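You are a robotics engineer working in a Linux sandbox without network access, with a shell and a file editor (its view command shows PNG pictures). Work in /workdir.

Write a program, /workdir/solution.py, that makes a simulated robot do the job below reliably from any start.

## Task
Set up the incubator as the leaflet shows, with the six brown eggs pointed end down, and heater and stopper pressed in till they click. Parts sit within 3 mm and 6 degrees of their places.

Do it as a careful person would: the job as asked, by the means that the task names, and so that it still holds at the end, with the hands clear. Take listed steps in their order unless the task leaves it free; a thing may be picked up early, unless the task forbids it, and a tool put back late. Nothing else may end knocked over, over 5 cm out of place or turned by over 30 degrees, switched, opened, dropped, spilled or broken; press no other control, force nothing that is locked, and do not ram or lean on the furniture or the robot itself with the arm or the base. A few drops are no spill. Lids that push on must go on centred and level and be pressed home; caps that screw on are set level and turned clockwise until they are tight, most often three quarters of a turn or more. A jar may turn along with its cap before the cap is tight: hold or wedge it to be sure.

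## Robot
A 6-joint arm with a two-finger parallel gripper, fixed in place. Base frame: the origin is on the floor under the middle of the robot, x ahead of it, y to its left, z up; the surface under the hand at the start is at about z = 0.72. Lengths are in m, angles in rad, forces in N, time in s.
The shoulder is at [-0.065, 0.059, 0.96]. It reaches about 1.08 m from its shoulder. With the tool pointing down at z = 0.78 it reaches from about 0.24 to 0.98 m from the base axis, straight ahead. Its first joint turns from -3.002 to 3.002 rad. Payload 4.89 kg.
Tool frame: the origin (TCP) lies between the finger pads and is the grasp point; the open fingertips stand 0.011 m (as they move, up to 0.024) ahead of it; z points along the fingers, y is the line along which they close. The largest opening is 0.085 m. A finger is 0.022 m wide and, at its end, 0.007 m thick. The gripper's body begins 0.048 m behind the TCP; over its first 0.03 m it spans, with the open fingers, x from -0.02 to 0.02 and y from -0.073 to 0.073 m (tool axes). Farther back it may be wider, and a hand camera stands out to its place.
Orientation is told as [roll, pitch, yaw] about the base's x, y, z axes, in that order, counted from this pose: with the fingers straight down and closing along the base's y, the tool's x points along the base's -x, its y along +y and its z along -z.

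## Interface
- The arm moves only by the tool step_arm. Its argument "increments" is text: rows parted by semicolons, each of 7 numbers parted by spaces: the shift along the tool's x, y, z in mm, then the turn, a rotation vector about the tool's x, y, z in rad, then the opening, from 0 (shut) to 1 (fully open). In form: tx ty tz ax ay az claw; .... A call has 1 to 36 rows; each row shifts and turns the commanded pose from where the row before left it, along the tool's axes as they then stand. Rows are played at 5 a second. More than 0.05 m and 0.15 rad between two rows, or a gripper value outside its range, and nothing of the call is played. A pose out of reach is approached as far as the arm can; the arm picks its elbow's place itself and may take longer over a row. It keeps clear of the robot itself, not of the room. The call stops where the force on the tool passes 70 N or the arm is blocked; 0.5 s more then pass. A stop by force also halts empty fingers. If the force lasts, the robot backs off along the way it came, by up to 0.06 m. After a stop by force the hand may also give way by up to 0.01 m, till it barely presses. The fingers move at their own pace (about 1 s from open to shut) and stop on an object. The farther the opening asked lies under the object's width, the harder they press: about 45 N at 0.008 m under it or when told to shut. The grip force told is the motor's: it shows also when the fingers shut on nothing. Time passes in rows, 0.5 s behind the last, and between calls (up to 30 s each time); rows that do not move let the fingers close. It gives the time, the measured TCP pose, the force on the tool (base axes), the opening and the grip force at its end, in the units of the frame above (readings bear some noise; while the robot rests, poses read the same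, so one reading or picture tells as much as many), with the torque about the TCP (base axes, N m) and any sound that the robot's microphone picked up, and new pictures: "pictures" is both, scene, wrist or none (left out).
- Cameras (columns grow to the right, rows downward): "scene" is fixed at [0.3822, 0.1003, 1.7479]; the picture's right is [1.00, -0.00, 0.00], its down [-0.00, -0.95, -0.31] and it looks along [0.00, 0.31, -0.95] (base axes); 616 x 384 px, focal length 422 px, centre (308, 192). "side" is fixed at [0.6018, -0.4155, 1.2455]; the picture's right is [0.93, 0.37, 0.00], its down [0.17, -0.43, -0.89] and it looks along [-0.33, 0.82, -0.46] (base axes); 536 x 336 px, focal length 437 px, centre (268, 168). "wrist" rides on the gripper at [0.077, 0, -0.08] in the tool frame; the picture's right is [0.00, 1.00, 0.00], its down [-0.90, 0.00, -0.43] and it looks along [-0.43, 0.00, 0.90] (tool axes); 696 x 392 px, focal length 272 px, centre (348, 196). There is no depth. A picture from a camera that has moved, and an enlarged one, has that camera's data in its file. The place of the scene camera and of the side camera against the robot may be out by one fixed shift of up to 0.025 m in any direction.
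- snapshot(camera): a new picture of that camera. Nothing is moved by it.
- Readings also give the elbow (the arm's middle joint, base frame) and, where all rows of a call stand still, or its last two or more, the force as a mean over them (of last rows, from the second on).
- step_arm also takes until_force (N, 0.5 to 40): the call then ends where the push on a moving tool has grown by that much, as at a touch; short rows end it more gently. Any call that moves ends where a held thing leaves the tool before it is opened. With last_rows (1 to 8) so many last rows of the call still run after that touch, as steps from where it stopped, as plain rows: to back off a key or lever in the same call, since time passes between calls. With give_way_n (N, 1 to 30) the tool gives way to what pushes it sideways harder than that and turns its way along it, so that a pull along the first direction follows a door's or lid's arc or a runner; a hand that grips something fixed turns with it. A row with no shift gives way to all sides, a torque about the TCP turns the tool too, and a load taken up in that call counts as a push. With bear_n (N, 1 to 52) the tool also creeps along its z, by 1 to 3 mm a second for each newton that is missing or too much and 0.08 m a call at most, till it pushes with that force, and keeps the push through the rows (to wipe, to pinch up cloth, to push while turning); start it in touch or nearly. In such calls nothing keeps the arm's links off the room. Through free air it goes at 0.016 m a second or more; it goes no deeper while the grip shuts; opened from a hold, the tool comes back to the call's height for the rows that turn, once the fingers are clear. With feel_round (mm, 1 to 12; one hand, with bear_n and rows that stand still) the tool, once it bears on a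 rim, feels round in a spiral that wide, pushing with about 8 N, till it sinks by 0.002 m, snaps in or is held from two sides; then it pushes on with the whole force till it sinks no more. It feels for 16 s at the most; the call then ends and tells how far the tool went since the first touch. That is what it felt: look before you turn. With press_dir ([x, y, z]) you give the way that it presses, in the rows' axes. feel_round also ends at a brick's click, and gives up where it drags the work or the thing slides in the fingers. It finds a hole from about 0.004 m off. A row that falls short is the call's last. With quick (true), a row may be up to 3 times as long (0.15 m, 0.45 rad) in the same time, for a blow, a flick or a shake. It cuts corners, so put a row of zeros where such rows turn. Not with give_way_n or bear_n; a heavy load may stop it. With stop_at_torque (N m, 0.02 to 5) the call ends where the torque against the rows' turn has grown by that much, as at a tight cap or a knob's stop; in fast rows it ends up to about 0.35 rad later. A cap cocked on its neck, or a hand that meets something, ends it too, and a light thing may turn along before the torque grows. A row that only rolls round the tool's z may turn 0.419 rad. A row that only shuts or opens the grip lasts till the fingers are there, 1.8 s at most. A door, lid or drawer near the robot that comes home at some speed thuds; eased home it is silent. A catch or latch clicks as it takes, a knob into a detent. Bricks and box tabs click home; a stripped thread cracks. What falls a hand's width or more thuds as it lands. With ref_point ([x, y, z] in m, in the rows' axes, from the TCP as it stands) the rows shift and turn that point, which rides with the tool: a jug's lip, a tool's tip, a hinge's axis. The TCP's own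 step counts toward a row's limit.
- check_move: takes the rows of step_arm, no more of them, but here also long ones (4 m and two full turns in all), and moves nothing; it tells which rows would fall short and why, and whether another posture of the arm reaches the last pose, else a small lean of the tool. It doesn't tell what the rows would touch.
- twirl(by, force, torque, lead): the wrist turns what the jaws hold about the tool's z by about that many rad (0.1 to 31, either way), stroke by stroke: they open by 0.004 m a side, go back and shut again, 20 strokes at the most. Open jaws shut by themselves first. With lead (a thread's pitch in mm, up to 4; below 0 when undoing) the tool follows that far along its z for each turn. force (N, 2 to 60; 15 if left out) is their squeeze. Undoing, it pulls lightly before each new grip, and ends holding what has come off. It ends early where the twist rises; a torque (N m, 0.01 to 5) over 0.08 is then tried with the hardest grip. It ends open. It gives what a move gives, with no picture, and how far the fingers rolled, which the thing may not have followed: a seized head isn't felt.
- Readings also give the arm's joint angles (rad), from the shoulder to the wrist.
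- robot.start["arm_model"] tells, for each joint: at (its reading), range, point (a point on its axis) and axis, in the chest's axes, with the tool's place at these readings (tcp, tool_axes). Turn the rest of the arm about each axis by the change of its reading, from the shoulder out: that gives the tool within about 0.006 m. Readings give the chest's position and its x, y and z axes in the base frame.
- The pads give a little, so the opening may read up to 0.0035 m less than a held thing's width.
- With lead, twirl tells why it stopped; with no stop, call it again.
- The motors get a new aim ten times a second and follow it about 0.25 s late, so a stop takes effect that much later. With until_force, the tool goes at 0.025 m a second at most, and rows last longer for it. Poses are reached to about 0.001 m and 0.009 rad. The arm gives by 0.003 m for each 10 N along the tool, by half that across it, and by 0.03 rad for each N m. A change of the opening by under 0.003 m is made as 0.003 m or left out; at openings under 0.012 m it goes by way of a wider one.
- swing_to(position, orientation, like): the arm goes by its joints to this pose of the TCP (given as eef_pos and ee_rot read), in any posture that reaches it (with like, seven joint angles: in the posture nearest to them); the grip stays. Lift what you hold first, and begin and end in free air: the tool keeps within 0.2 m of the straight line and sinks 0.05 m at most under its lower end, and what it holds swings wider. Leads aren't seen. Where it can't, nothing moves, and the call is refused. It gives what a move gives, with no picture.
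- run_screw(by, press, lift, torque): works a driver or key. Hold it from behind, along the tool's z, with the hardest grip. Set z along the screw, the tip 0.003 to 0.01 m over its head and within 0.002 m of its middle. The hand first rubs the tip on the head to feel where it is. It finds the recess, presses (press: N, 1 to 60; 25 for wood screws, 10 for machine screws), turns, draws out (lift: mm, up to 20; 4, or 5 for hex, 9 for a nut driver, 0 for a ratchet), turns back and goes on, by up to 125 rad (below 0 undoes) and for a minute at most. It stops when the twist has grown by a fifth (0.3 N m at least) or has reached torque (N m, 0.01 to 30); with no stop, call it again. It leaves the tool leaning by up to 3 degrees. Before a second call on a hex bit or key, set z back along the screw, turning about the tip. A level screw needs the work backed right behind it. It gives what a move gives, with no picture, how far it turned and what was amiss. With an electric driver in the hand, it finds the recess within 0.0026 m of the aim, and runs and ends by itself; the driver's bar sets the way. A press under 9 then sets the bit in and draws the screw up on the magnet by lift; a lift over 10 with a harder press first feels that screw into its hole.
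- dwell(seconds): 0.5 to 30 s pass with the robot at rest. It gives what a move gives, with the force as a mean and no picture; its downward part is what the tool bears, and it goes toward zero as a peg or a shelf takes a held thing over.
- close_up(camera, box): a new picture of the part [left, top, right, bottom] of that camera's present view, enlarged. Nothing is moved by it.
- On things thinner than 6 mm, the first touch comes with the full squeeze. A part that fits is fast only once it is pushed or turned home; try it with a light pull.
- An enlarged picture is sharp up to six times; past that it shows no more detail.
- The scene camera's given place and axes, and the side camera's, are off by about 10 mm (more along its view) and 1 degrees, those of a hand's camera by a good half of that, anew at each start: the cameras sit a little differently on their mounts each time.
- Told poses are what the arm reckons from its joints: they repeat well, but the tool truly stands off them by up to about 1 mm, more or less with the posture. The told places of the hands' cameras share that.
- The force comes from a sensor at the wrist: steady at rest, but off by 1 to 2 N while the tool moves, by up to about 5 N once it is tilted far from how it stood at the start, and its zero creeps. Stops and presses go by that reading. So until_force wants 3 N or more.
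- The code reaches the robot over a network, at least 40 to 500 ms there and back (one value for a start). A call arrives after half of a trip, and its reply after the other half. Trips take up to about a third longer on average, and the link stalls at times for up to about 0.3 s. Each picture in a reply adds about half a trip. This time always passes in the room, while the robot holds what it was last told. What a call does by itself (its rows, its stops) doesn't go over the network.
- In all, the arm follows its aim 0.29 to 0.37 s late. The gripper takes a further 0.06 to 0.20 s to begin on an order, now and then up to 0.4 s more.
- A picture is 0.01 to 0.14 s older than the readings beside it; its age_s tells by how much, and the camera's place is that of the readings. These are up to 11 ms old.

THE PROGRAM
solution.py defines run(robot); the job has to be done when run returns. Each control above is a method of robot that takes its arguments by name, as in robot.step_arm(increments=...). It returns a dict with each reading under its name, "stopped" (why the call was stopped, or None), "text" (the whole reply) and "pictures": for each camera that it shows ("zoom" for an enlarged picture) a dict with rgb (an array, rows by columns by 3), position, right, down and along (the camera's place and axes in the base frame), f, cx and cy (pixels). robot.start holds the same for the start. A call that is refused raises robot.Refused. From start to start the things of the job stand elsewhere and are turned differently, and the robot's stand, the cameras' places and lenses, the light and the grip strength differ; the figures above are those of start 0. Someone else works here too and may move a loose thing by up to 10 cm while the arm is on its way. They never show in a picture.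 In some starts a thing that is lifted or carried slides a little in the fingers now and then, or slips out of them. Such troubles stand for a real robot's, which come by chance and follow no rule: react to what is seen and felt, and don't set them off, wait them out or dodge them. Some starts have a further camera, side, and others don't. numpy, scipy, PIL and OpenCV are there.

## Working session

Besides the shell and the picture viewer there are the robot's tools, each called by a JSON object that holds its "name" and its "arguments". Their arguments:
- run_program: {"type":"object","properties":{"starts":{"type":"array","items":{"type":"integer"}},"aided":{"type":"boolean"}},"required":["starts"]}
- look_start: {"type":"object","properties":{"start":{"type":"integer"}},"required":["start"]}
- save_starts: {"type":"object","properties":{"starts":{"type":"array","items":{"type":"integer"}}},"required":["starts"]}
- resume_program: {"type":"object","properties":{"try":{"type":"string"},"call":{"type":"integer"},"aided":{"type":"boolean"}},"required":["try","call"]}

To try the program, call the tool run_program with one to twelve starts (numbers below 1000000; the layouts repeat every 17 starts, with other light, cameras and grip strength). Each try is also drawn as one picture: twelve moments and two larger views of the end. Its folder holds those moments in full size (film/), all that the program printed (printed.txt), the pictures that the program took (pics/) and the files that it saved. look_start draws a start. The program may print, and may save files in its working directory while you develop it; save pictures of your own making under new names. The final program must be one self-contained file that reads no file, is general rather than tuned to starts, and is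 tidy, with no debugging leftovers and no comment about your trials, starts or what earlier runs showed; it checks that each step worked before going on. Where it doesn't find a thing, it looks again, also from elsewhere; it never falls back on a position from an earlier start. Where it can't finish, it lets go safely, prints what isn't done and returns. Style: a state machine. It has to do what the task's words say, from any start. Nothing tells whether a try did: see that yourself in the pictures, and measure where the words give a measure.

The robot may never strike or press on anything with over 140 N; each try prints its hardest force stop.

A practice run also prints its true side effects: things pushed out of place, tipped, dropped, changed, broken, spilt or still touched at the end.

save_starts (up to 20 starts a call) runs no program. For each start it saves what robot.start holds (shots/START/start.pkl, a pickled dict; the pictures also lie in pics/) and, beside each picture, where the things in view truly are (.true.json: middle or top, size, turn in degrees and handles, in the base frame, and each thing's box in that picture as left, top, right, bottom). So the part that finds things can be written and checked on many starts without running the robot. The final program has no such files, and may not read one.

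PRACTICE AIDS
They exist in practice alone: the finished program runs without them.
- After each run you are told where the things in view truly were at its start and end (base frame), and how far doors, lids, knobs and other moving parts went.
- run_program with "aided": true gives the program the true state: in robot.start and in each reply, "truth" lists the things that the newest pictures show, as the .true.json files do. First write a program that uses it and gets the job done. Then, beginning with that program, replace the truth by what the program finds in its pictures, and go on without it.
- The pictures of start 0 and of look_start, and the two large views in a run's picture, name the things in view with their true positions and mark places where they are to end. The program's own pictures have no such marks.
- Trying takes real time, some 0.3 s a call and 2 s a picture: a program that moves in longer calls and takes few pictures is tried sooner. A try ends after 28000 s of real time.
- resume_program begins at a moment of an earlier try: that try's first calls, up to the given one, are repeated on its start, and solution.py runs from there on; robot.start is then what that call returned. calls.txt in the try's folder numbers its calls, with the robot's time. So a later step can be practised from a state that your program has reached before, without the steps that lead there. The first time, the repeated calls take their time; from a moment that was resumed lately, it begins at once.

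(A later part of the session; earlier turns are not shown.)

```bash
cd /workdir && cat src/1_geometry.py src/2_parts.py src/3_hand.py
```

```text
"""Set up the egg incubator as its leaflet shows.

Order of work: two water pots, drive shaft, egg carrier, six eggs, dome, heater,
thermometer, filler stopper.  Each part is found by colour and outline, measured by
fitting its edges in close-ups of the hand camera, set into its seat with guarded
moves and then looked at again.

Lengths are in mm, angles in degrees and forces in N.  A pose is a 4 x 4 matrix.
"""
import re
from collections import Counter
from dataclasses import dataclass
from enum import Enum, auto
from functools import lru_cache
from itertools import islice, product

import cv2
import numpy as np
from numpy.linalg import inv, norm
from scipy.linalg import block_diag
from scipy.spatial.transform import Rotation


# --------------------------------------------------------------------------- geometry

UP = np.array([0.0, 0.0, 1.0])


def sin(degrees):
    return np.sin(np.radians(degrees))


def cos(degrees):
    return np.cos(np.radians(degrees))


def wrap(degrees, period=360.0):
    return (degrees + period / 2) % period - period / 2


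def bearing(vector):
    return np.degrees(np.arctan2(vector[1], vector[0]))


def unit(vectors):
    return vectors / (norm(vectors, axis=-1, keepdims=True) + 1e-12)


def pose(position=(0, 0, 0), rotation=np.eye(3)):
    matrix = np.eye(4)
    matrix[:3, :3], matrix[:3, 3] = rotation, position
    return matrix


def shift(x=0.0, y=0.0, z=0.0):
    return pose((x, y, z))


def turn(x=0.0, y=0.0, z=0.0):
    """The pose turned by this rotation vector."""
    return pose(rotation=cv2.Rodrigues(np.radians([float(x), y, z]))[0])


def turn_vector(matrix):
    return Rotation.from_matrix(matrix[:3, :3]).as_rotvec(degrees=True)


def swing(start, end):
    """The shortest turn that takes one direction into another."""
    axis = np.cross(start, end)
    angle = np.degrees(np.arctan2(norm(axis), np.dot(start, end)))
    return turn(*(unit(axis) * angle if norm(axis) > 1e-9 else (angle, 0, 0)))


def apply(matrix, points):
    return np.asarray(points, float) @ matrix[:3, :3].T + matrix[:3, 3]


def place(matrix):
    return matrix[:3, 3]


def yaw(matrix):
    """The heading of a pose once its z axis is swung upright."""
    return bearing((swing(matrix[:3, 2], UP) @ matrix)[:3, 0])


def angle_between(a, b):
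    return np.degrees(np.arccos(np.clip(np.dot(unit(a), unit(b)), -1, 1)))


def tilt(matrix):
    return angle_between(matrix[:3, 2], UP)


def circle(radius, z, centre=(0, 0), count=32, span=(0, 360)):
    angles = np.linspace(*span, count, endpoint=span != (0, 360))
    return np.c_[centre[0] + radius * cos(angles), centre[1] + radius * sin(angles), np.full(count, z)]


def segment(start, end, count=6, trim=0.15):
    return np.array(start) + np.linspace(trim, 1 - trim, count)[:, None] * (np.array(end) - start)


def polygon(corners, count=6, trim=0.15):
    return [segment(a, b, count, trim) for a, b in zip(corners, np.roll(corners, -1, axis=0))]


def rectangle(half_x, half_y, z, centre=(0, 0)):
    return np.array([(centre[0] + i * half_x, centre[1] + j * half_y, z)
                     for i, j in ((-1, -1), (1, -1), (1, 1), (-1, 1))], float)


def hexagon(across_flats, z):
    return circle(across_flats / 2 / cos(30), z, count=6, span=(30, 330))


def ring(outer, low, high, inner=0.0, centre=(0, 0), rounding=0.0):
    """A tube or, without an inner radius, a cylinder along z."""
    return (*centre, inner or -outer - 1e3, outer, low, high, rounding)


def block(xs, ys, zs):
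    return [sum(span) / 2 for span in (xs, ys, zs)] + [abs(span[1] - span[0]) / 2 for span in (xs, ys, zs)]


class Solid:
    """A body made of rings and blocks, for clearance, occlusion and silhouettes."""

    def __init__(self, rings=(), blocks=()):
        self.rings = np.array(rings, float).reshape(-1, 7)
        self.blocks = np.array(blocks, float).reshape(-1, 6)
        self.hulls = [self._ring_hull(*row) for row in self.rings]
        self.hulls += [np.vstack([rectangle(a, b, z + side * c, (x, y)) for side in (-1, 1)])
                       for x, y, z, a, b, c in self.blocks]
        self.corners = np.vstack(self.hulls)
        self.middle = (self.corners.min(0) + self.corners.max(0)) / 2
        self.radius = norm(self.corners - self.middle, axis=1).max()

    @staticmethod
    def _ring_hull(x, y, _inner, outer, low, high, rounding):
        arcs = (0, 30, 60, 85) if rounding else (0,)
        return np.vstack([circle(outer + rounding * cos(arc), end + side * rounding * sin(arc), (x, y), 20)
                          for end, side in ((low, -1), (high, 1)) for arc in arcs])

    def distance(self, points):
        """Signed distance of points, given in the body's frame."""
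        best = np.full(len(points), np.inf)
        if len(self.rings):
            x, y, inner, outer, low, high, rounding = self.rings.T
            rho = np.hypot(points[:, :1] - x, points[:, 1:2] - y)
            across = np.maximum(inner - rho, rho - outer)
            along = np.maximum(low - points[:, 2:], points[:, 2:] - high)
            outside = np.hypot(np.maximum(across, 0), np.maximum(along, 0))
            best = (outside + np.minimum(np.maximum(across, along), 0) - rounding).min(1)
        if len(self.blocks):
            x, y, z = (np.abs(points[:, k:k + 1] - self.blocks[:, k]) - self.blocks[:, k + 3] for k in range(3))
            outside = np.sqrt(np.maximum(x, 0) ** 2 + np.maximum(y, 0) ** 2 + np.maximum(z, 0) ** 2)
            best = np.minimum(best, (outside + np.minimum(np.maximum(np.maximum(x, y), z), 0)).min(1))
        return best


# --------------------------------------------------------------------------- the parts

LIGHTER, DARKER, ANY = 1.0, -1.0, 0.0     # how the inside of an edge differs from its outside
BLUER, YELLOWER = np.array([-1.0, 0.0, 1.0]), np.array([1.0, 0.6, -1.6])


@dataclass(frozen=True)
class Grip:
    """The fingers close across a part's z axis at this height, their tips reaching depth beyond it."""
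    width: float
    height: float
    depth: float
    squeeze: float = 8.0        # how far under the width they are told to go
    sides: tuple = ()           # headings of the tool round the axis; none given means any
    leans: tuple = (0,)

    def tool(self, side, lean):
        """The tool's pose in the part's frame; a lean above 0 brings the camera toward the part's foot."""
        return (shift(z=self.height) @ turn(z=side) @ turn(y=-lean) @ DOWN
                @ shift(z=self.depth - tip_length(self.width)))


@dataclass(eq=False)
class Part:
    """The shape and look of a kind of thing, in its own frame."""
    name: str
    solid: Solid
    colour: str
    bulges: list                # (points of a convex piece, sense): its silhouette is an edge
    creases: list = ()          # (curve, sense): edges that show from above
    seams: list = ()            # (curve, sense): edges that show from all round
    count: int = 1
    period: float = 0.0         # the turn about z that leaves it alike; 0 for a round part
    rests: tuple = (np.eye(4),)  # how it may stand or lie on the table
    grips: tuple = ()
    hides_itself: bool = True
    tips: bool = False          # it may be found leaning
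    level: float = 0.0          # the height at which its colour shows best, if not its middle
    border: float = 30.0        # how much of its footprint, from the outline in, tells it apart

    def edges(self, eye):
        curves = [(contour(points, eye), sense) for points, sense in self.bulges]
        return [*curves, *self.seams, *[(curve, sense) for curve, sense in self.creases if eye[2] > curve[0, 2] + 10]]


@dataclass(eq=False)
class Thing:
    """A part as it was last seen and, once it is seated, the thing that it sits in."""
    part: Part
    at: np.ndarray
    seated: bool = False
    host: "Thing" = None

    @property
    def middle(self):
        return apply(self.at, self.part.solid.middle)

    @property
    def body(self):
        return self.part.solid, self.at


def contour(points, eye, count=64):
    """Evenly spread points on the silhouette of a convex point set, counter-clockwise as seen."""
    local = (points - eye) @ swing(UP, unit(eye - points.mean(0)))[:3, :3]
    flat = (1000 * local[:, :2] / -local[:, 2:]).astype(np.float32)
    order = cv2.convexHull(flat, returnPoints=False).ravel()
    order = np.r_[order, order[0]]
    run = np.r_[0, np.cumsum(norm(np.diff(flat[order], axis=0), axis=1))]
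    spots = (np.arange(count) + 0.5) / count * run[-1]
    return np.stack([np.interp(spots, run, points[order, k]) for k in range(3)], 1)


def lathe(*profile):
    return np.vstack([circle(radius, z, count=48) for radius, z in profile])


def rim(outer, inner, z, centre=(0, 0), count=24):
    """The two edges of a ring's bright top."""
    return [(circle(outer, z, centre, count), LIGHTER), (circle(inner, z, centre, count), DARKER)]


def sides(corners, sense, count=6):
    return [(line, sense) for line in polygon(corners, count)]


POT_SEATS = [(-48.0, 0.0), (48.0, 0.0)]
FILLER_NECK = (30.0, -122.0)
CUPS = [(60 * cos(angle), 60 * sin(angle)) for angle in range(0, 360, 60)]
STAND_RINGS = [(x, y) for x in (-66, 0, 66) for y in (-33, 33)]
NEEDLE_BEARING = 158.0      # of the thermometer's needle in the leaflet, from the base's x axis
SHAFT_POST, SPARE_POST = (85.0, 28.0), (11.2, 10.6)
ANY_LEAN = tuple(range(-170, 181, 10))
FLAT = turn(y=90)

BASE = Part(
    "base", colour="yellow", period=360,
    solid=Solid([ring(100, 0, 12), ring(100, 0, 37, 86), ring(100, 0, 46, 96), ring(13, 0, 36, 6.5),
                 ring(11.1, 30, 48, 8.1, FILLER_NECK)],
                [block((-55, 55), (-140, -100), (0, 39))]),
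    bulges=[],
    creases=[*rim(100, 95.9, 46, count=72), (circle(85.7, 37, count=72), DARKER), (circle(13, 36.2, count=24), ANY),
             *sides(hexagon(12.5, 36.2), DARKER, 3), *rim(11.1, 8.1, 48, FILLER_NECK),
             *[edge for seat in POT_SEATS for edge in sides(rectangle(20.55, 31.55, 18.3, seat), LIGHTER)],
             *[edge for seat in POT_SEATS for edge in sides(rectangle(18, 29, 18.3, seat), DARKER)]])

POT = Part(
    "water pot", colour="blue", count=2, period=180, tips=True,
    solid=Solid(blocks=[block((-17, 17), (-28, 28), (0, 21))]),
    bulges=[(np.vstack([circle(radius, z, corner[:2], 16) for corner in rectangle(13.05, 23.95, 0)
                        for radius, z in ((3.4, 0.2), (3.9, 20.8))]), BLUER)],
    creases=sides(rectangle(15.2, 26.15, 20.95), DARKER),
    grips=(Grip(55.7, 15, 6, 3, (0, 180)), Grip(33.9, 15, 6, 3, (90, 270)),
           Grip(55.7, 17, 3.5, 3, (0, 180)), Grip(33.9, 17, 3.5, 3, (90, 270))))

SHAFT = Part(
    "drive shaft", colour="black", period=60,
    solid=Solid([ring(6, 0, 70)]),
    bulges=[(np.vstack([hexagon(9.1, 0), hexagon(11.9, 2), hexagon(11.9, 68), hexagon(9.1, 70)]), DARKER)],
    creases=sides(hexagon(9.1, 70), LIGHTER, 4),
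    rests=(shift(z=6),), level=56,
    grips=(Grip(11.9, 54, 16, 8, tuple(range(30, 360, 60))),))

CARRIER = Part(
    "egg carrier", colour="white", period=60,
    solid=Solid([ring(83, 0, 4), ring(15, 0, 40, 6.5), *[ring(21.6, 0, 20, 18.5, cup) for cup in CUPS]]),
    bulges=[],
    creases=[(circle(83, 4, count=60), LIGHTER), (circle(15, 40, count=24), LIGHTER),
             *sides(hexagon(12.25, 40), DARKER, 3), *[edge for cup in CUPS for edge in rim(21.6, 18.5, 20, cup)]],
    level=8, grips=(Grip(30, 27, 13),))

EGG = Part(
    "egg", colour="brown", count=6, tips=True,
    solid=Solid([ring(0, 22, 34, rounding=20.8)]), hides_itself=False,
    bulges=[(lathe(*[(20.76 * sin(t) * (1 - 0.12 * cos(t)), max(0, 26.65 - 28.32 * cos(t)))
                     for t in range(5, 180, 5)]), ANY)],
    rests=(np.eye(4), pose((0, 0, 16)) @ turn(y=81)),
    grips=(Grip(41.6, 30, 12, 3.5, leans=ANY_LEAN), Grip(41.6, 30, 6, 3.5, leans=ANY_LEAN)))

DOME = Part(
    "dome", colour="grey",
    solid=Solid([ring(93, 0, 63), ring(78, 0, 70), ring(55, 0, 77), ring(36, 0, 83), ring(26.2, 0, 100)]),
    hides_itself=False, bulges=[],
    creases=[(circle(radius, z, count=count), ANY) for radius, z, count in ((93, 62, 72), (26.15, 99.8, 40), (21.4, 99.8, 40))],
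    grips=(Grip(52.4, 93.5, 6.5),))

HEATER = Part(
    "heater", colour="yellow", tips=True,
    solid=Solid([ring(28, 10, 32), ring(21, 0, 10)]),
    bulges=[(lathe((28, 10), (28, 32)), ANY)],
    creases=[(circle(28, 32, count=48), LIGHTER), (circle(5, 32, count=16), DARKER)],
    grips=(Grip(56, 22, 10),))

THERMOMETER = Part(
    "thermometer", colour="white", tips=True,
    solid=Solid([ring(17, 58, 72), ring(3, 0, 58)]),
    bulges=[(lathe((16, 58), (17, 59), (17, 71), (16, 72)), ANY), (lathe((1.5, 0), (3, 4), (3, 58)), ANY)],
    creases=[(circle(16, 72), ANY)], seams=[(circle(17, 59), ANY), (circle(17, 71), ANY)],
    rests=(pose((0, 0, 17)) @ FLAT,),
    grips=(Grip(34, 65, 8, leans=ANY_LEAN),))

STOPPER = Part(
    "stopper", colour="blue", tips=True,
    solid=Solid([ring(11, 8, 21), ring(8, 0, 8)]),
    bulges=[(lathe((11, 8), (11, 20), (10, 21)), BLUER)],
    creases=[(circle(10, 21, count=24), ANY)],
    rests=(np.eye(4), pose((0, 0, 5.5)) @ turn(y=60)),
    grips=(Grip(22, 15.5, 6, leans=ANY_LEAN),))

BOARD = Part(
    "parts board", colour="pale", period=180, level=6, border=10,
    solid=Solid([ring(15, 0, 30, 7.5, SHAFT_POST), ring(13, 0, 45.5, 3.6, SPARE_POST)],
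                [block((-110, 110), (-55, 55), (0, 6))]),
    bulges=[],
    creases=[*sides(rectangle(110, 55, 6), LIGHTER, 16), (circle(15, 30, SHAFT_POST, 20), ANY),
             *rim(13, 3.6, 45.5, SPARE_POST, 16)])

STAND = Part(
    "egg stand", colour="pale", period=180, level=8, border=6,
    solid=Solid([ring(24, 0, 24, 18.5, centre) for centre in STAND_RINGS], [block((-95, 95), (-62.5, 62.5), (0, 8))]),
    bulges=[],
    creases=[*sides(rectangle(95, 62.5, 8), LIGHTER, 12),
             *[edge for centre in STAND_RINGS for edge in rim(24, 18.5, 24, centre, 20)]])

HOOP = Part("iron hoop", colour="grey", solid=Solid([ring(76.5, 0, 20, 60)]), level=20, border=15,
            bulges=[], creases=[(circle(76.5, 20), ANY), (circle(60, 20), ANY)])

LEAFLET = Part("leaflet", colour="grey", period=360, solid=Solid(blocks=[block((-210, 210), (0, 5), (0, 325))]),
               rests=(turn(x=-33),), level=2, bulges=[], creases=[(segment((-210, 0, 1), (210, 0, 1), 40, 0.02), ANY)])


@dataclass(frozen=True, eq=False)
class Step:
    """A step of the leaflet: a part goes into seats of its host, entering them by depth."""
    part: Part
    host: Part
    seats: list
    depth: float
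    short: float = 0.0          # how far above its seat it may be let go
    clicks: bool = False


STEPS = (Step(POT, BASE, [shift(*seat, 12) for seat in POT_SEATS], depth=6.5, short=2),
         Step(SHAFT, BASE, [shift(z=16)], depth=20),
         Step(CARRIER, SHAFT, [shift(z=20)], depth=50),
         Step(EGG, CARRIER, [shift(*cup, 4) for cup in CUPS], depth=16, short=4),
         Step(DOME, BASE, [shift(z=37)], depth=9),
         Step(HEATER, DOME, [shift(z=90)], depth=10, short=1, clicks=True),
         Step(THERMOMETER, HEATER, [shift(z=-26)], depth=58, short=14),
         Step(STOPPER, BASE, [shift(*FILLER_NECK, 40)], depth=8, short=3, clicks=True))


# ------------------------------------------------------------------------ arm and hand

DOWN = turn(y=180)          # the tool's axes with the fingers straight down, at zero yaw
FULL_OPENING = 85.0
PAD_HALF_WIDTH = 11.0
FINGER_LINK = 57.15
GIVE = 0.3                  # how far the arm gives along the tool for each newton


def tip_length(opening):
    """How far the fingertips stand ahead of the TCP; the fingers move on an arc."""
    return FINGER_LINK * np.sqrt(1 - (opening / 2 / FINGER_LINK - sin(5.5)) ** 2) - 32.6


def finger_blocks(opening):
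    half, tip = opening / 2, tip_length(opening)
    elbow = 63 + 0.13 * opening
    slabs = [(11, half, half + 7, tip - 7, tip), (11, half, half + 13.5, tip - 39, tip - 7),
             (14, half, half + 22, tip - 45, tip - 39), (15, half, half + 32, tip - 55, tip - 45),
             (18, half, (half + 32 + elbow) / 2 + 3, tip - 72, tip - 55), (18, 0, elbow, -100, tip - 72)]
    return [block((-x, x), (side * near, side * far), (back, front))
            for x, near, far, back, front in slabs for side in (-1, 1)]


@lru_cache(maxsize=None)
def gripper(opening):
    """The hand as the camera on it sees it, for an opening in whole mm."""
    return Solid(blocks=finger_blocks(opening) + [block((-20, 20), (-35, 35), (-100, -48))])


@lru_cache(maxsize=None)
def gripper_skin(opening):
    """Points on the fingers, the body and the camera, in the tool's frame."""
    points = [circle(42, z, count=16) for z in range(-240, -80, 20)]
    camera = block((45, 100), (-25, 25), (-115, -72))
    for x, y, z, a, b, c in [*gripper(opening).blocks, camera]:
        pitch = 5.6 if z > -20 else 13
        axes = [np.linspace(-half, half, int(np.ceil(2 * half / pitch)) + 1) for half in (a, b, c)]
        grid = np.stack(np.meshgrid(*axes), -1).reshape(-1, 3)
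        points.append(grid[(np.abs(grid) > np.array([a, b, c]) - 1e-6).sum(1) >= (1 if z > -20 else 2)] + (x, y, z))
    return np.vstack(points)


class Arm:
    """Closed-form postures of the arm, from the model that the robot tells."""

    def __init__(self, start):
        model = start["arm_model"]
        points = 1000 * (np.array(model["point"]) + start["chest position"])
        tcp = 1000 * (np.array(model["tcp"]) + start["chest position"])
        left, roll = unit(np.array(model["axis"][1])), unit(np.array(model["axis"][6]))
        wrist = points[6] + roll * np.dot(points[5] - points[6], roll)

        def in_plane(vector):
            return norm(vector - left * np.dot(vector, left))

        self.shoulder = points[0]
        self.stretch = in_plane(points[3] - points[1]) + in_plane(points[4] - points[3])
        self.wrist_link = in_plane(wrist - points[4])
        self.wrist_offset = np.dot(wrist - points[4], left)
        self.side = np.dot(wrist - self.shoulder, left)
        self.tool_length = norm(tcp - wrist)

    def heading(self, point):
        """The first joint's angle that brings the wrist to this point."""
        ray = (point - self.shoulder)[:2]
        return bearing(ray) - np.degrees(np.arcsin(min(1.0, self.side / norm(ray))))

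    def posture(self, tool):
        """The wrist's joints, and the strain of the posture: 0 is easy, over 1 not to be had."""
        wrist = place(tool) - self.tool_length * tool[:3, 2]
        heading = self.heading(wrist)
        left = np.array([-sin(heading), cos(heading), 0])
        link = unit(np.cross(tool[:3, 2], left))
        joint = wrist - self.wrist_link * link
        span = norm(joint - self.side * left - self.shoulder)
        twist = self.lean_and_twist(tool)[1] - self.heading(place(tool))
        roll = twist + wrap(-bearing((-np.dot(link, tool[:3, 0]), np.dot(link, tool[:3, 1]))) - twist)
        strain = max(0.0, (span - self.stretch + 40) / 37, (260 - span) / 70, (abs(roll) - 110) / 57,
                     (abs(angle_between(tool[:3, 2], left) - 90) - 45) / 25)
        return np.array([wrist, joint, joint - self.wrist_offset * left]), strain

    def lean_and_twist(self, tool):
        """The tool's lean from upright and its yaw, counted so that the last joint stays in range."""
        lean = swing(-UP, tool[:3, 2])
        heading = self.heading(place(tool))
        return turn_vector(lean), heading + wrap(bearing((inv(lean) @ tool @ DOWN)[:3, 0]) - heading)

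    def line(self, start, end, step, angle=7.5):
        """Poses along the straight way from start (left out) to end."""
        (lean_0, twist_0), (lean_1, twist_1) = self.lean_and_twist(start), self.lean_and_twist(end)
        turning = np.hypot(norm(lean_1 - lean_0), twist_1 - twist_0) + 0.3 * norm(lean_1 - lean_0)
        count = int(max(1, np.ceil(norm(place(end) - place(start)) / step), np.ceil(turning / angle)))
        return [pose(place(start) + share * (place(end) - place(start)))
                @ turn(*(lean_0 + share * (lean_1 - lean_0))) @ turn(z=twist_0 + share * (twist_1 - twist_0)) @ DOWN
                for share in np.arange(1, count + 1) / count]


class Motion(Enum):
    ARRIVED = auto()
    TOUCHED = auto()
    SHORT = auto()
    LOST = auto()


class Hand:
    """Moves the tool to absolute poses and keeps its latest readings."""

    def __init__(self, robot):
        self.robot = robot
        self.arm = Arm(robot.start)
        self.sounds = []
        self._read(robot.start)
        self.aim = self.pose.copy()
        self.asked = min(FULL_OPENING, self.opening)

    def _read(self, reply):
        rotation = Rotation.from_euler("xyz", reply["ee_rot"]).as_matrix()
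        self.pose = pose(1000 * np.array(reply["eef_pos"]), rotation) @ DOWN
        self.opening = 1000 * reply["gripper_width"]
        self.squeeze = reply["finger_force"]
        self.force = np.array(reply["force"])
        self.sounds += re.findall("snap|click|pop|thud", str(reply.get("heard", "")))

    def _rows(self, poses):
        rows = []
        for before, after in zip([self.aim, *poses], poses):
            step = inv(before) @ after
            numbers = [*place(step), *np.radians(turn_vector(step)), self.asked / FULL_OPENING]
            rows.append(" ".join(f"{number:.5f}" for number in numbers))
        return "; ".join(rows)

    def follow(self, poses, **options):
        """Play one row for each pose."""
        for first in range(0, len(poses), 36):
            batch = poses[first:first + 36]
            reply = self.robot.step_arm(increments=self._rows(batch), **options)
            self._read(reply)
            if reply["stopped"] or "out of reach" in reply["text"]:
                self.aim = self.pose.copy()
                why = reply["stopped"] or ""
                return Motion.TOUCHED if "force" in why or "blocked" in why else Motion.LOST if why else Motion.SHORT
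            self.aim = batch[-1].copy()
            if norm(self.force) < 6:
                self._trim_aim()
        return Motion.ARRIVED

    def _trim_aim(self):
        """Keep the reckoned aim within the motors' resolution of the measured pose."""
        offset = np.clip(place(self.aim) - place(self.pose), -0.7, 0.7)
        angles = np.clip(turn_vector(self.aim @ inv(self.pose)), -0.33, 0.33)
        self.aim = pose(place(self.pose) + offset, (turn(*angles) @ self.pose)[:3, :3])

    def path(self, stops, step, angle=7.5):
        return [p for start, end in zip([self.aim, *stops], stops) for p in self.arm.line(start, end, step, angle)]

    def move(self, *stops, step=45.0, **options):
        return self.follow(self.path(stops, step), **options)

    def can_reach(self, *stops):
        poses = self.path(stops, 150, 30)[:36]
        try:
            return "every row is in reach" in self.robot.check_move(increments=self._rows(poses))["text"]
        except self.robot.Refused:
            return False

    def centre(self, goal, point=(0, 0, 0), tolerance=0.6):
        """Go to a nearby pose and take out what is left of the error at a point that rides with the tool."""
        motion = self.move(goal, step=10)
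        for _ in range(2):
            error = apply(goal, point) - apply(self.pose, point)
            if motion is not Motion.ARRIVED or norm(error[:2]) < tolerance:
                break
            motion = self.follow([pose(0.8 * error) @ self.aim])
        return motion

    def grip(self, opening):
        self.asked = float(np.clip(opening, 0, FULL_OPENING))
        return self.follow([self.aim] * 3)

    def bear(self, force):
        """Push along the tool with this force, and keep the push."""
        self._read(self.robot.step_arm(increments=self._rows([self.aim] * 8), bear_n=force))
        self.aim = self.pose @ shift(z=GIVE * np.dot(self.force, -self.pose[:3, 2]))
```

```bash
cd /workdir && cat src/8_job.py
```

```text
# ------------------------------------------------------------------- the state machine

class State(Enum):
    FIND_BASE = auto()
    CALIBRATE = auto()
    SURVEY = auto()
    CHOOSE = auto()
    INSPECT = auto()
    GRASP = auto()
    SET_ASIDE = auto()
    CARRY = auto()
    INSERT = auto()
    RELEASE = auto()
    VERIFY = auto()
    PRESS = auto()
    TURN_DIAL = auto()
    RECOVER = auto()
    FINISH = auto()
    DONE = auto()


class Trouble(Exception):
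    """A move did not go as planned."""


class GiveUp(Exception):
    """The job cannot be finished."""


MOST_TRIES = 8
NUDGES = ((0, 0), (0, 1.2), (0, -1.2), (1, 0), (-1, 0), (0, 2.4), (0, -2.4))     # along and across the grip


class Job:
    """One method for each state; each returns the state that follows."""

    def __init__(self, robot):
        self.robot = robot
        self.hand = Hand(robot)
        self.eye = Eye(robot, self.hand)
        self.bench = self.planner = None
        self.tries = Counter()
        self.step = self.thing = self.hold = self.load = self.seat = self.top_view = None
        self.stock_is_fresh = False

    def run(self):
        state = State.FIND_BASE
        while state is not State.DONE:
            try:
                state = getattr(self, state.name.lower())()
            except (Trouble, self.robot.Refused) as trouble:
                print(f"{state.name.lower()}: {trouble}")
                self.count("troubles", 40)
                state = State.RECOVER

    def count(self, what, most):
        """Count a try and return how many went before it."""
        self.tries[what] += 1
        if self.tries[what] > most:
            raise GiveUp(f"too many tries ({what})")
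        return self.tries[what] - 1

    # moving

    def go(self, *stops, **options):
        motion = self.hand.move(*stops, **options)
        if motion is not Motion.ARRIVED:
            raise Trouble(f"a move ended early ({motion.name.lower()})")

    def travel(self, goal):
        carried = (self.thing, self.load.held) if self.load else ()
        self.go(*self.planner.route(self.hand.aim, goal, max(self.hand.asked, self.hand.opening), *carried))

    def look_from(self, point, distance, heading=None, slant=0.0, lean=0.0):
        heading = self.hand.arm.heading(point) if heading is None else heading
        if not self.load:
            self.hand.asked = FULL_OPENING
        self.travel(self.planner.within_reach(self.eye.looking_at(point, distance, heading, slant, lean), FULL_OPENING))

    def look_down_on(self, thing):
        distance = 170 + thing.part.solid.radius
        self.look_from(thing.middle, distance, slant=np.degrees(thing.part.solid.radius / distance) - 7)

    def close_up(self, part, at, margin=10.0):
        corners = apply(at, part.solid.corners)
        return self.eye.close_up(np.vstack([corners + offset for offset in margin * np.vstack([np.eye(3), -np.eye(3)])]))

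    def holding(self):
        return self.hand.squeeze > 2 and abs(self.hand.opening - self.hold.grip.width + 1) < 4

    # finding the way about

    def find_base(self):
        """Take the likeliest yellow ring in the cameras' views, go there and make sure of it."""
        attempt = self.count("base", 6)
        if attempt:
            heading = self.hand.arm.heading(place(self.hand.pose)) + (35 if attempt % 4 in (1, 0) else -35) * attempt
            self.go(self.eye.looking_at(np.array([550 * cos(heading), 550 * sin(heading), TABLE_HEIGHT]), 430, heading))
        scene = self.robot.snapshot(camera="scene")["pictures"]["scene"]
        table = shift(z=TABLE_HEIGHT)
        finds = [find for view in (View(scene, told_frame(scene)), self.eye.snapshot())
                 for find in islice(Chart([view], table, (-300, 1050), (-800, 1000), USUAL_WOOD).candidates(BASE), 1)]
        if not finds:
            return State.FIND_BASE
        self.set_base(max(finds, key=lambda find: find[0])[1][0])
        self.look_from(self.bench.base.middle, 330)
        view = self.eye.snapshot()
        chart = Chart([view], self.bench.frame, (-250, 250), (-250, 250), USUAL_WOOD)
        for _, guesses in islice(chart.candidates(BASE), 2):
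            fit = best_of(fit_edges(BASE, start, [view], leeway((15, 15, 15), (0.5, 0.5, 5)), 12)
                          for start in variants(BASE, guesses[0]))
            fit = best_of([fit, fit_edges(BASE, fit.at, [view], leeway((15, 15, 15), (0.5, 0.5, 5)), 6)])
            if fit.support > FAIR_SUPPORT:
                self.set_base(pose((*place(fit.at)[:2], TABLE_HEIGHT)) @ turn(z=yaw(fit.at)))
                return State.CALIBRATE
        return State.FIND_BASE

    def set_base(self, at):
        self.bench = Bench(at)
        self.planner = Planner(self.hand.arm, self.bench)

    def calibrate(self):
        """Measure the base and the camera's true mount together, from four sides."""
        guess = self.bench.base.at
        middle, views = apply(guess, (0, -15, 30)), []
        for swivel, slant, lean in ((0, 12, 0), (0, 38, 22), (70, -8, -18), (-70, -8, -18)):
            self.look_from(middle, 300, self.hand.arm.heading(middle) + swivel, slant, lean)
            views.append(self.close_up(BASE, guess))
        fits = []
        for along in (0, -7, 7, -14, 14):
            fit = Fit(guess, mount=self.eye.mount @ shift(z=along))
            for reach in (28, 3):
                fit = fit_edges(BASE, fit.at, views, leeway((20, 20, 8), (0.2, 0.2, 10)), reach, mount=fit.mount)
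            fits.append(fit)
        fit = best_of(fits)
        if fit.support < 0.75:
            return State.FIND_BASE
        self.eye.mount = fit.mount
        self.set_base(fit.at)
        return State.SURVEY

    def survey(self):
        """Look over the whole table, each time from other places, and take stock."""
        across = (-50, 10, -100)[self.count("surveys", 25) % 3]
        spots = [apply(self.bench.frame, (along, across, 0)) for along in (170, -30, -230, -430)]
        views = []
        for spot in sorted(spots, key=lambda spot: norm(spot - min(spots[0], spots[-1], key=self.distance))):
            self.look_from(spot, 360, yaw(self.bench.frame))
            views.append(self.eye.snapshot())
        if self.bench.outline is None:
            self.bench.learn_table(views)
        self.bench.take_stock(views, self.thing if self.load else None)
        self.stock_is_fresh = True
        return State.CARRY if self.load else State.CHOOSE

    def distance(self, point):
        return norm(point - place(self.hand.pose))

    def choose(self):
        """The leaflet's first step that is not done, and a loose part for it."""
        self.step = next((step for step in STEPS if len(self.bench.of_kind(step.part, True)) < step.part.count), None)
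        if self.step is None:
            return State.FINISH
        part = self.step.part
        self.count(f"{part.name} {len(self.bench.of_kind(part, True)) + 1}", MOST_TRIES)
        loose = self.bench.of_kind(part, seated=False)
        if not loose:
            return State.SURVEY
        self.thing = min(loose, key=lambda thing: (self.tries[thing], tilt(thing.at) < 45, self.distance(thing.middle)))
        self.tries[self.thing] += 1
        return State.INSPECT

    # taking a part

    def inspect(self):
        """Measure the part from above and choose how to take it."""
        thing, part = self.thing, self.thing.part
        self.look_down_on(thing)
        whole = self.eye.snapshot()
        if not self.stock_is_fresh and self.bench.shows_stranger(whole, thing.middle):
            print(f"something has changed near the {part.name}")
            return State.SURVEY
        self.top_view = self.close_up(part, thing.at, margin=14)
        fit = self.bench.identify(thing, whole, self.top_view)
        if fit.support < GOOD_SUPPORT:
            print(f"the {part.name} is not where it was")
            return State.SURVEY
        thing.at = fit.at
        self.hold = self.planner.hold_for_seat(thing, self.step) or self.planner.hold_for_turning(thing, self.step)
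        if self.hold is None:
            print(f"found no way to take the {part.name}")
            self.planner.barred = []
            return State.SURVEY
        return State.GRASP

    def grasp(self):
        """Go near, look once more, go in, close the fingers and lift."""
        thing, hold, hand, name = self.thing, self.hold, self.hand, self.thing.part.name
        tool = thing.at @ hold.tool
        if not hand.can_reach(backed(tool), tool, raised(tool, 50)):
            self.planner.barred.append(tool)
            self.count("refused poses", 60)
            return State.INSPECT
        hand.asked = hold.opening
        self.travel(backed(tool))
        near_view = self.close_up(thing.part, thing.at)
        fit = self.bench.measure(thing, [self.top_view, near_view])
        if fit_edges(thing.part, fit.at, [near_view], RESTING, 2, self.bench.bodies(thing)).support < GOOD_SUPPORT:
            print(f"the {name} is not where it was")
            return State.SURVEY
        thing.at = fit.at
        tool = thing.at @ hold.tool
        if hand.move(tool, step=3.5, until_force=5) is not Motion.ARRIVED:
            self.planner.barred.append(tool)
            raise Trouble(f"the fingers met something at the {name}")
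        hand.centre(tool)
        hand.grip(hold.grip.width - hold.grip.squeeze)
        self.stock_is_fresh = False
        if not self.holding():
            raise Trouble(f"the fingers did not close on the {name}")
        self.load, hand.sounds = Load(thing.part, hold, inv(hand.pose) @ thing.at), []
        self.go(raised(hand.aim, 30), step=5)
        return State.CARRY

    def check_load(self):
        """Make sure that the part is still in the fingers; tell whether it has slid in them."""
        if not self.holding():
            raise Trouble(f"the {self.thing.part.name} has slipped out")
        view = self.close_up(self.thing.part, self.hand.pose @ self.load.held, margin=8)
        slide = self.load.follow(view, self.hand.pose)
        if slide > 2:
            print(f"the {self.thing.part.name} has slid {slide:.0f} mm in the fingers")
        return slide > 4

    def lower(self, tool, heights, force):
        """Lower the tool through some heights above a pose, till it touches; tell the height reached."""
        lag = pose(place(self.hand.aim) - place(self.hand.pose))
        motion = self.hand.follow([raised(lag @ tool, height) for height in heights], until_force=force)
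        if motion in (Motion.LOST, Motion.SHORT):
            raise Trouble(f"a move ended early ({motion.name.lower()})")
        return self.hand.pose[2, 3] - tool[2, 3]

    def let_go(self):
        hand = self.hand
        self.thing.at, self.load = hand.pose @ self.load.held, None
        hand.grip(self.hold.grip.width + 8)
        self.go(backed(hand.aim), step=8)

    def set_aside(self):
        """Lay the part down on the table, to take it up anew."""
        thing, grip = self.thing, self.hold.grip
        self.check_load()
        at = self.planner.spare_place(thing, self.load.held, grip, self.step)
        at = self.planner.spare_place(thing, self.load.held, grip) if at is None else at
        if at is None:
            raise GiveUp(f"no room to lay the {thing.part.name} down")
        tool = at @ inv(self.load.held)
        self.travel(raised(tool, 15))
        self.lower(tool, np.arange(13, -10, -1.0), 4)
        self.let_go()
        return State.CHOOSE

    # setting it in

    @property
    def goal(self):
        return self.bench.host(self.step).at @ self.seat

    def carry(self):
        """Choose a seat and take the part over it."""
        step, held = self.step, self.load.held
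        _, self.seat = self.planner.best_seat(self.thing, held, self.hold.grip, step)
        if self.seat is None:
            return State.SET_ASIDE
        tool = self.goal @ inv(held)
        if not self.hand.can_reach(raised(tool, step.depth + HOVER), tool):
            self.planner.barred.append(tool)
            return State.CARRY
        self.travel(raised(tool, step.depth + HOVER))
        return State.INSERT

    def track_host(self):
        """Look where the base and the part's host stand as seen from here."""
        view = self.eye.snapshot()
        if self.load:
            view.hand.append((self.thing.part.solid, self.hand.pose @ self.load.held))
        if self.bench.track(self.bench.base, view, self.thing):
            raise Trouble("the base is not where it was")
        if self.step.host not in (BASE, SHAFT):
            self.bench.track(self.bench.host(self.step), view, self.thing)

    def insert(self):
        """Line the part up with its seat by sight and lower it in by touch."""
        step, hand, load = self.step, self.hand, self.load
        if self.check_load():
            self.count("slides", 60)
            return State.CARRY
        if load.insertions == len(NUDGES):
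            print(f"the {step.part.name} does not go in")
            return State.SET_ASIDE
        self.track_host()
        goal = pose(apply(turn(z=bearing(hand.pose[:3, 1])), (*NUDGES[load.insertions], 0))) @ self.goal
        load.insertions += 1
        tool = goal @ inv(load.held)
        stop = self.planner.lowest_release(self.thing, goal, load.held, self.hold.grip.width + 8)
        hand.centre(raised(tool, step.depth + 4), place(load.held))
        end = stop or -1.0
        heights = [*np.arange(step.depth + 3, max(end, step.depth - 4), -1.0), *np.arange(step.depth - 4, end + 3, -3.0)]
        height = self.lower(tool, heights + list(np.arange(heights[-1] - 1, end - 0.1, -1.0)), 7)
        if height < stop + 2.5 + step.clicks:
            return State.RELEASE
        self.go(raised(tool, step.depth + 8), raised(tool, step.depth + HOVER), step=6)
        return State.INSERT

    def release(self):
        self.let_go()
        return State.VERIFY

    def verify(self):
        """See from two places that the part sits in its seat."""
        thing, part, step = self.thing, self.thing.part, self.step
        views = [self.close_up(part, self.goal)]
        self.look_down_on(thing)
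        self.track_host()
        self.top_view = self.close_up(part, self.goal)
        fit = settle(part, [self.goal], views + [self.top_view], 5, self.bench.bodies(thing), [thing.at])
        if fit.support < GOOD_SUPPORT:
            print(f"the {part.name} is not to be seen in its seat")
            return State.SURVEY
        thing.at = fit.at
        error = inv(self.goal) @ fit.at
        off = norm(apply(error, part.solid.middle) - part.solid.middle)
        print(f"{part.name} sits {place(error).round(1)} off, tilt {tilt(error):.1f} yaw {yaw(error):.1f}, support {fit.support:.2f}")
        if off > 2.7 + step.clicks or tilt(error) > 5 or (part.period and abs(yaw(error)) > 5.5):
            print(f"the {part.name} sits badly")
            return State.CHOOSE
        if step.clicks and not self.has_clicked():
            return State.PRESS
        thing.seated, thing.host, self.planner.barred = True, self.bench.host(step), []
        return State.TURN_DIAL if part is THERMOMETER else State.CHOOSE

    def has_clicked(self):
        """Whether the part in work was heard to snap in, and not to pop out again."""
        return [sound for sound in self.hand.sounds if sound != "thud"][-1:] in (["snap"], ["click"])

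    def press(self):
        """Press the part down with the shut fingertips, harder and harder, till it clicks."""
        hand, thing = self.hand, self.thing
        self.count(f"presses on the {thing.part.name}", 5)
        tool = self.planner.from_above(apply(thing.at, thing.part.solid.corners[:, 2].max() * UP), 0, thing)
        hand.grip(0)
        self.travel(raised(tool, 10))
        hand.centre(raised(tool, 5))
        self.lower(tool, np.arange(4, -5, -1.0), 4)
        for force in (12, 20, 28, 36, 44, 52):
            hand.bear(force)
            if self.has_clicked():
                break
        self.go(raised(tool, 5), step=3)
        self.go(backed(tool))
        return State.VERIFY

    def turn_dial(self):
        """Turn the thermometer in its hole till its dial stands as in the leaflet."""
        hand, thing = self.hand, self.thing
        needle = needle_bearing(self.top_view, thing.at)
        angle = 0.0 if needle is None else wrap(yaw(self.bench.base.at) + NEEDLE_BEARING - needle)
        if abs(angle) < 3 or self.count("turns of the dial", 99) > 3:
            return State.CHOOSE
        width, point = thing.part.grips[0].width, apply(thing.at, 61 * UP)
        first, last = (pose(point + tip_length(width) * UP) @ turn(z=hand.arm.heading(point) + twist) @ DOWN
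                       for twist in (-angle / 2, angle / 2))
        hand.asked = width + 12
        self.travel(backed(first, 25))
        if hand.move(first, step=3.5, until_force=5) is not Motion.ARRIVED:
            raise Trouble("the fingers met something at the thermometer")
        hand.centre(first)
        hand.grip(width - 3)
        self.go(pose(place(hand.aim) - place(first)) @ last)
        hand.grip(width + 12)
        self.go(backed(hand.aim), step=8)
        thing.seated, thing.host = False, None
        return State.VERIFY

    def recover(self):
        """Get clear, with the part if it is still held, and look round."""
        hand = self.hand
        if self.load and self.holding():
            hand.move(raised(hand.aim, 60), step=8)
        else:
            self.load = None
            hand.grip(max(hand.opening + 8, self.hold.opening if self.hold else 0))
            hand.move(backed(hand.aim), step=8)
        return State.SURVEY

    def finish(self):
        self.look_from(self.bench.base.middle, 380, slant=20)
        self.eye.snapshot()
        return State.DONE


def run(robot):
    try:
        Job(robot).run()
    except GiveUp as reason:
        print("gave up:", reason)
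```

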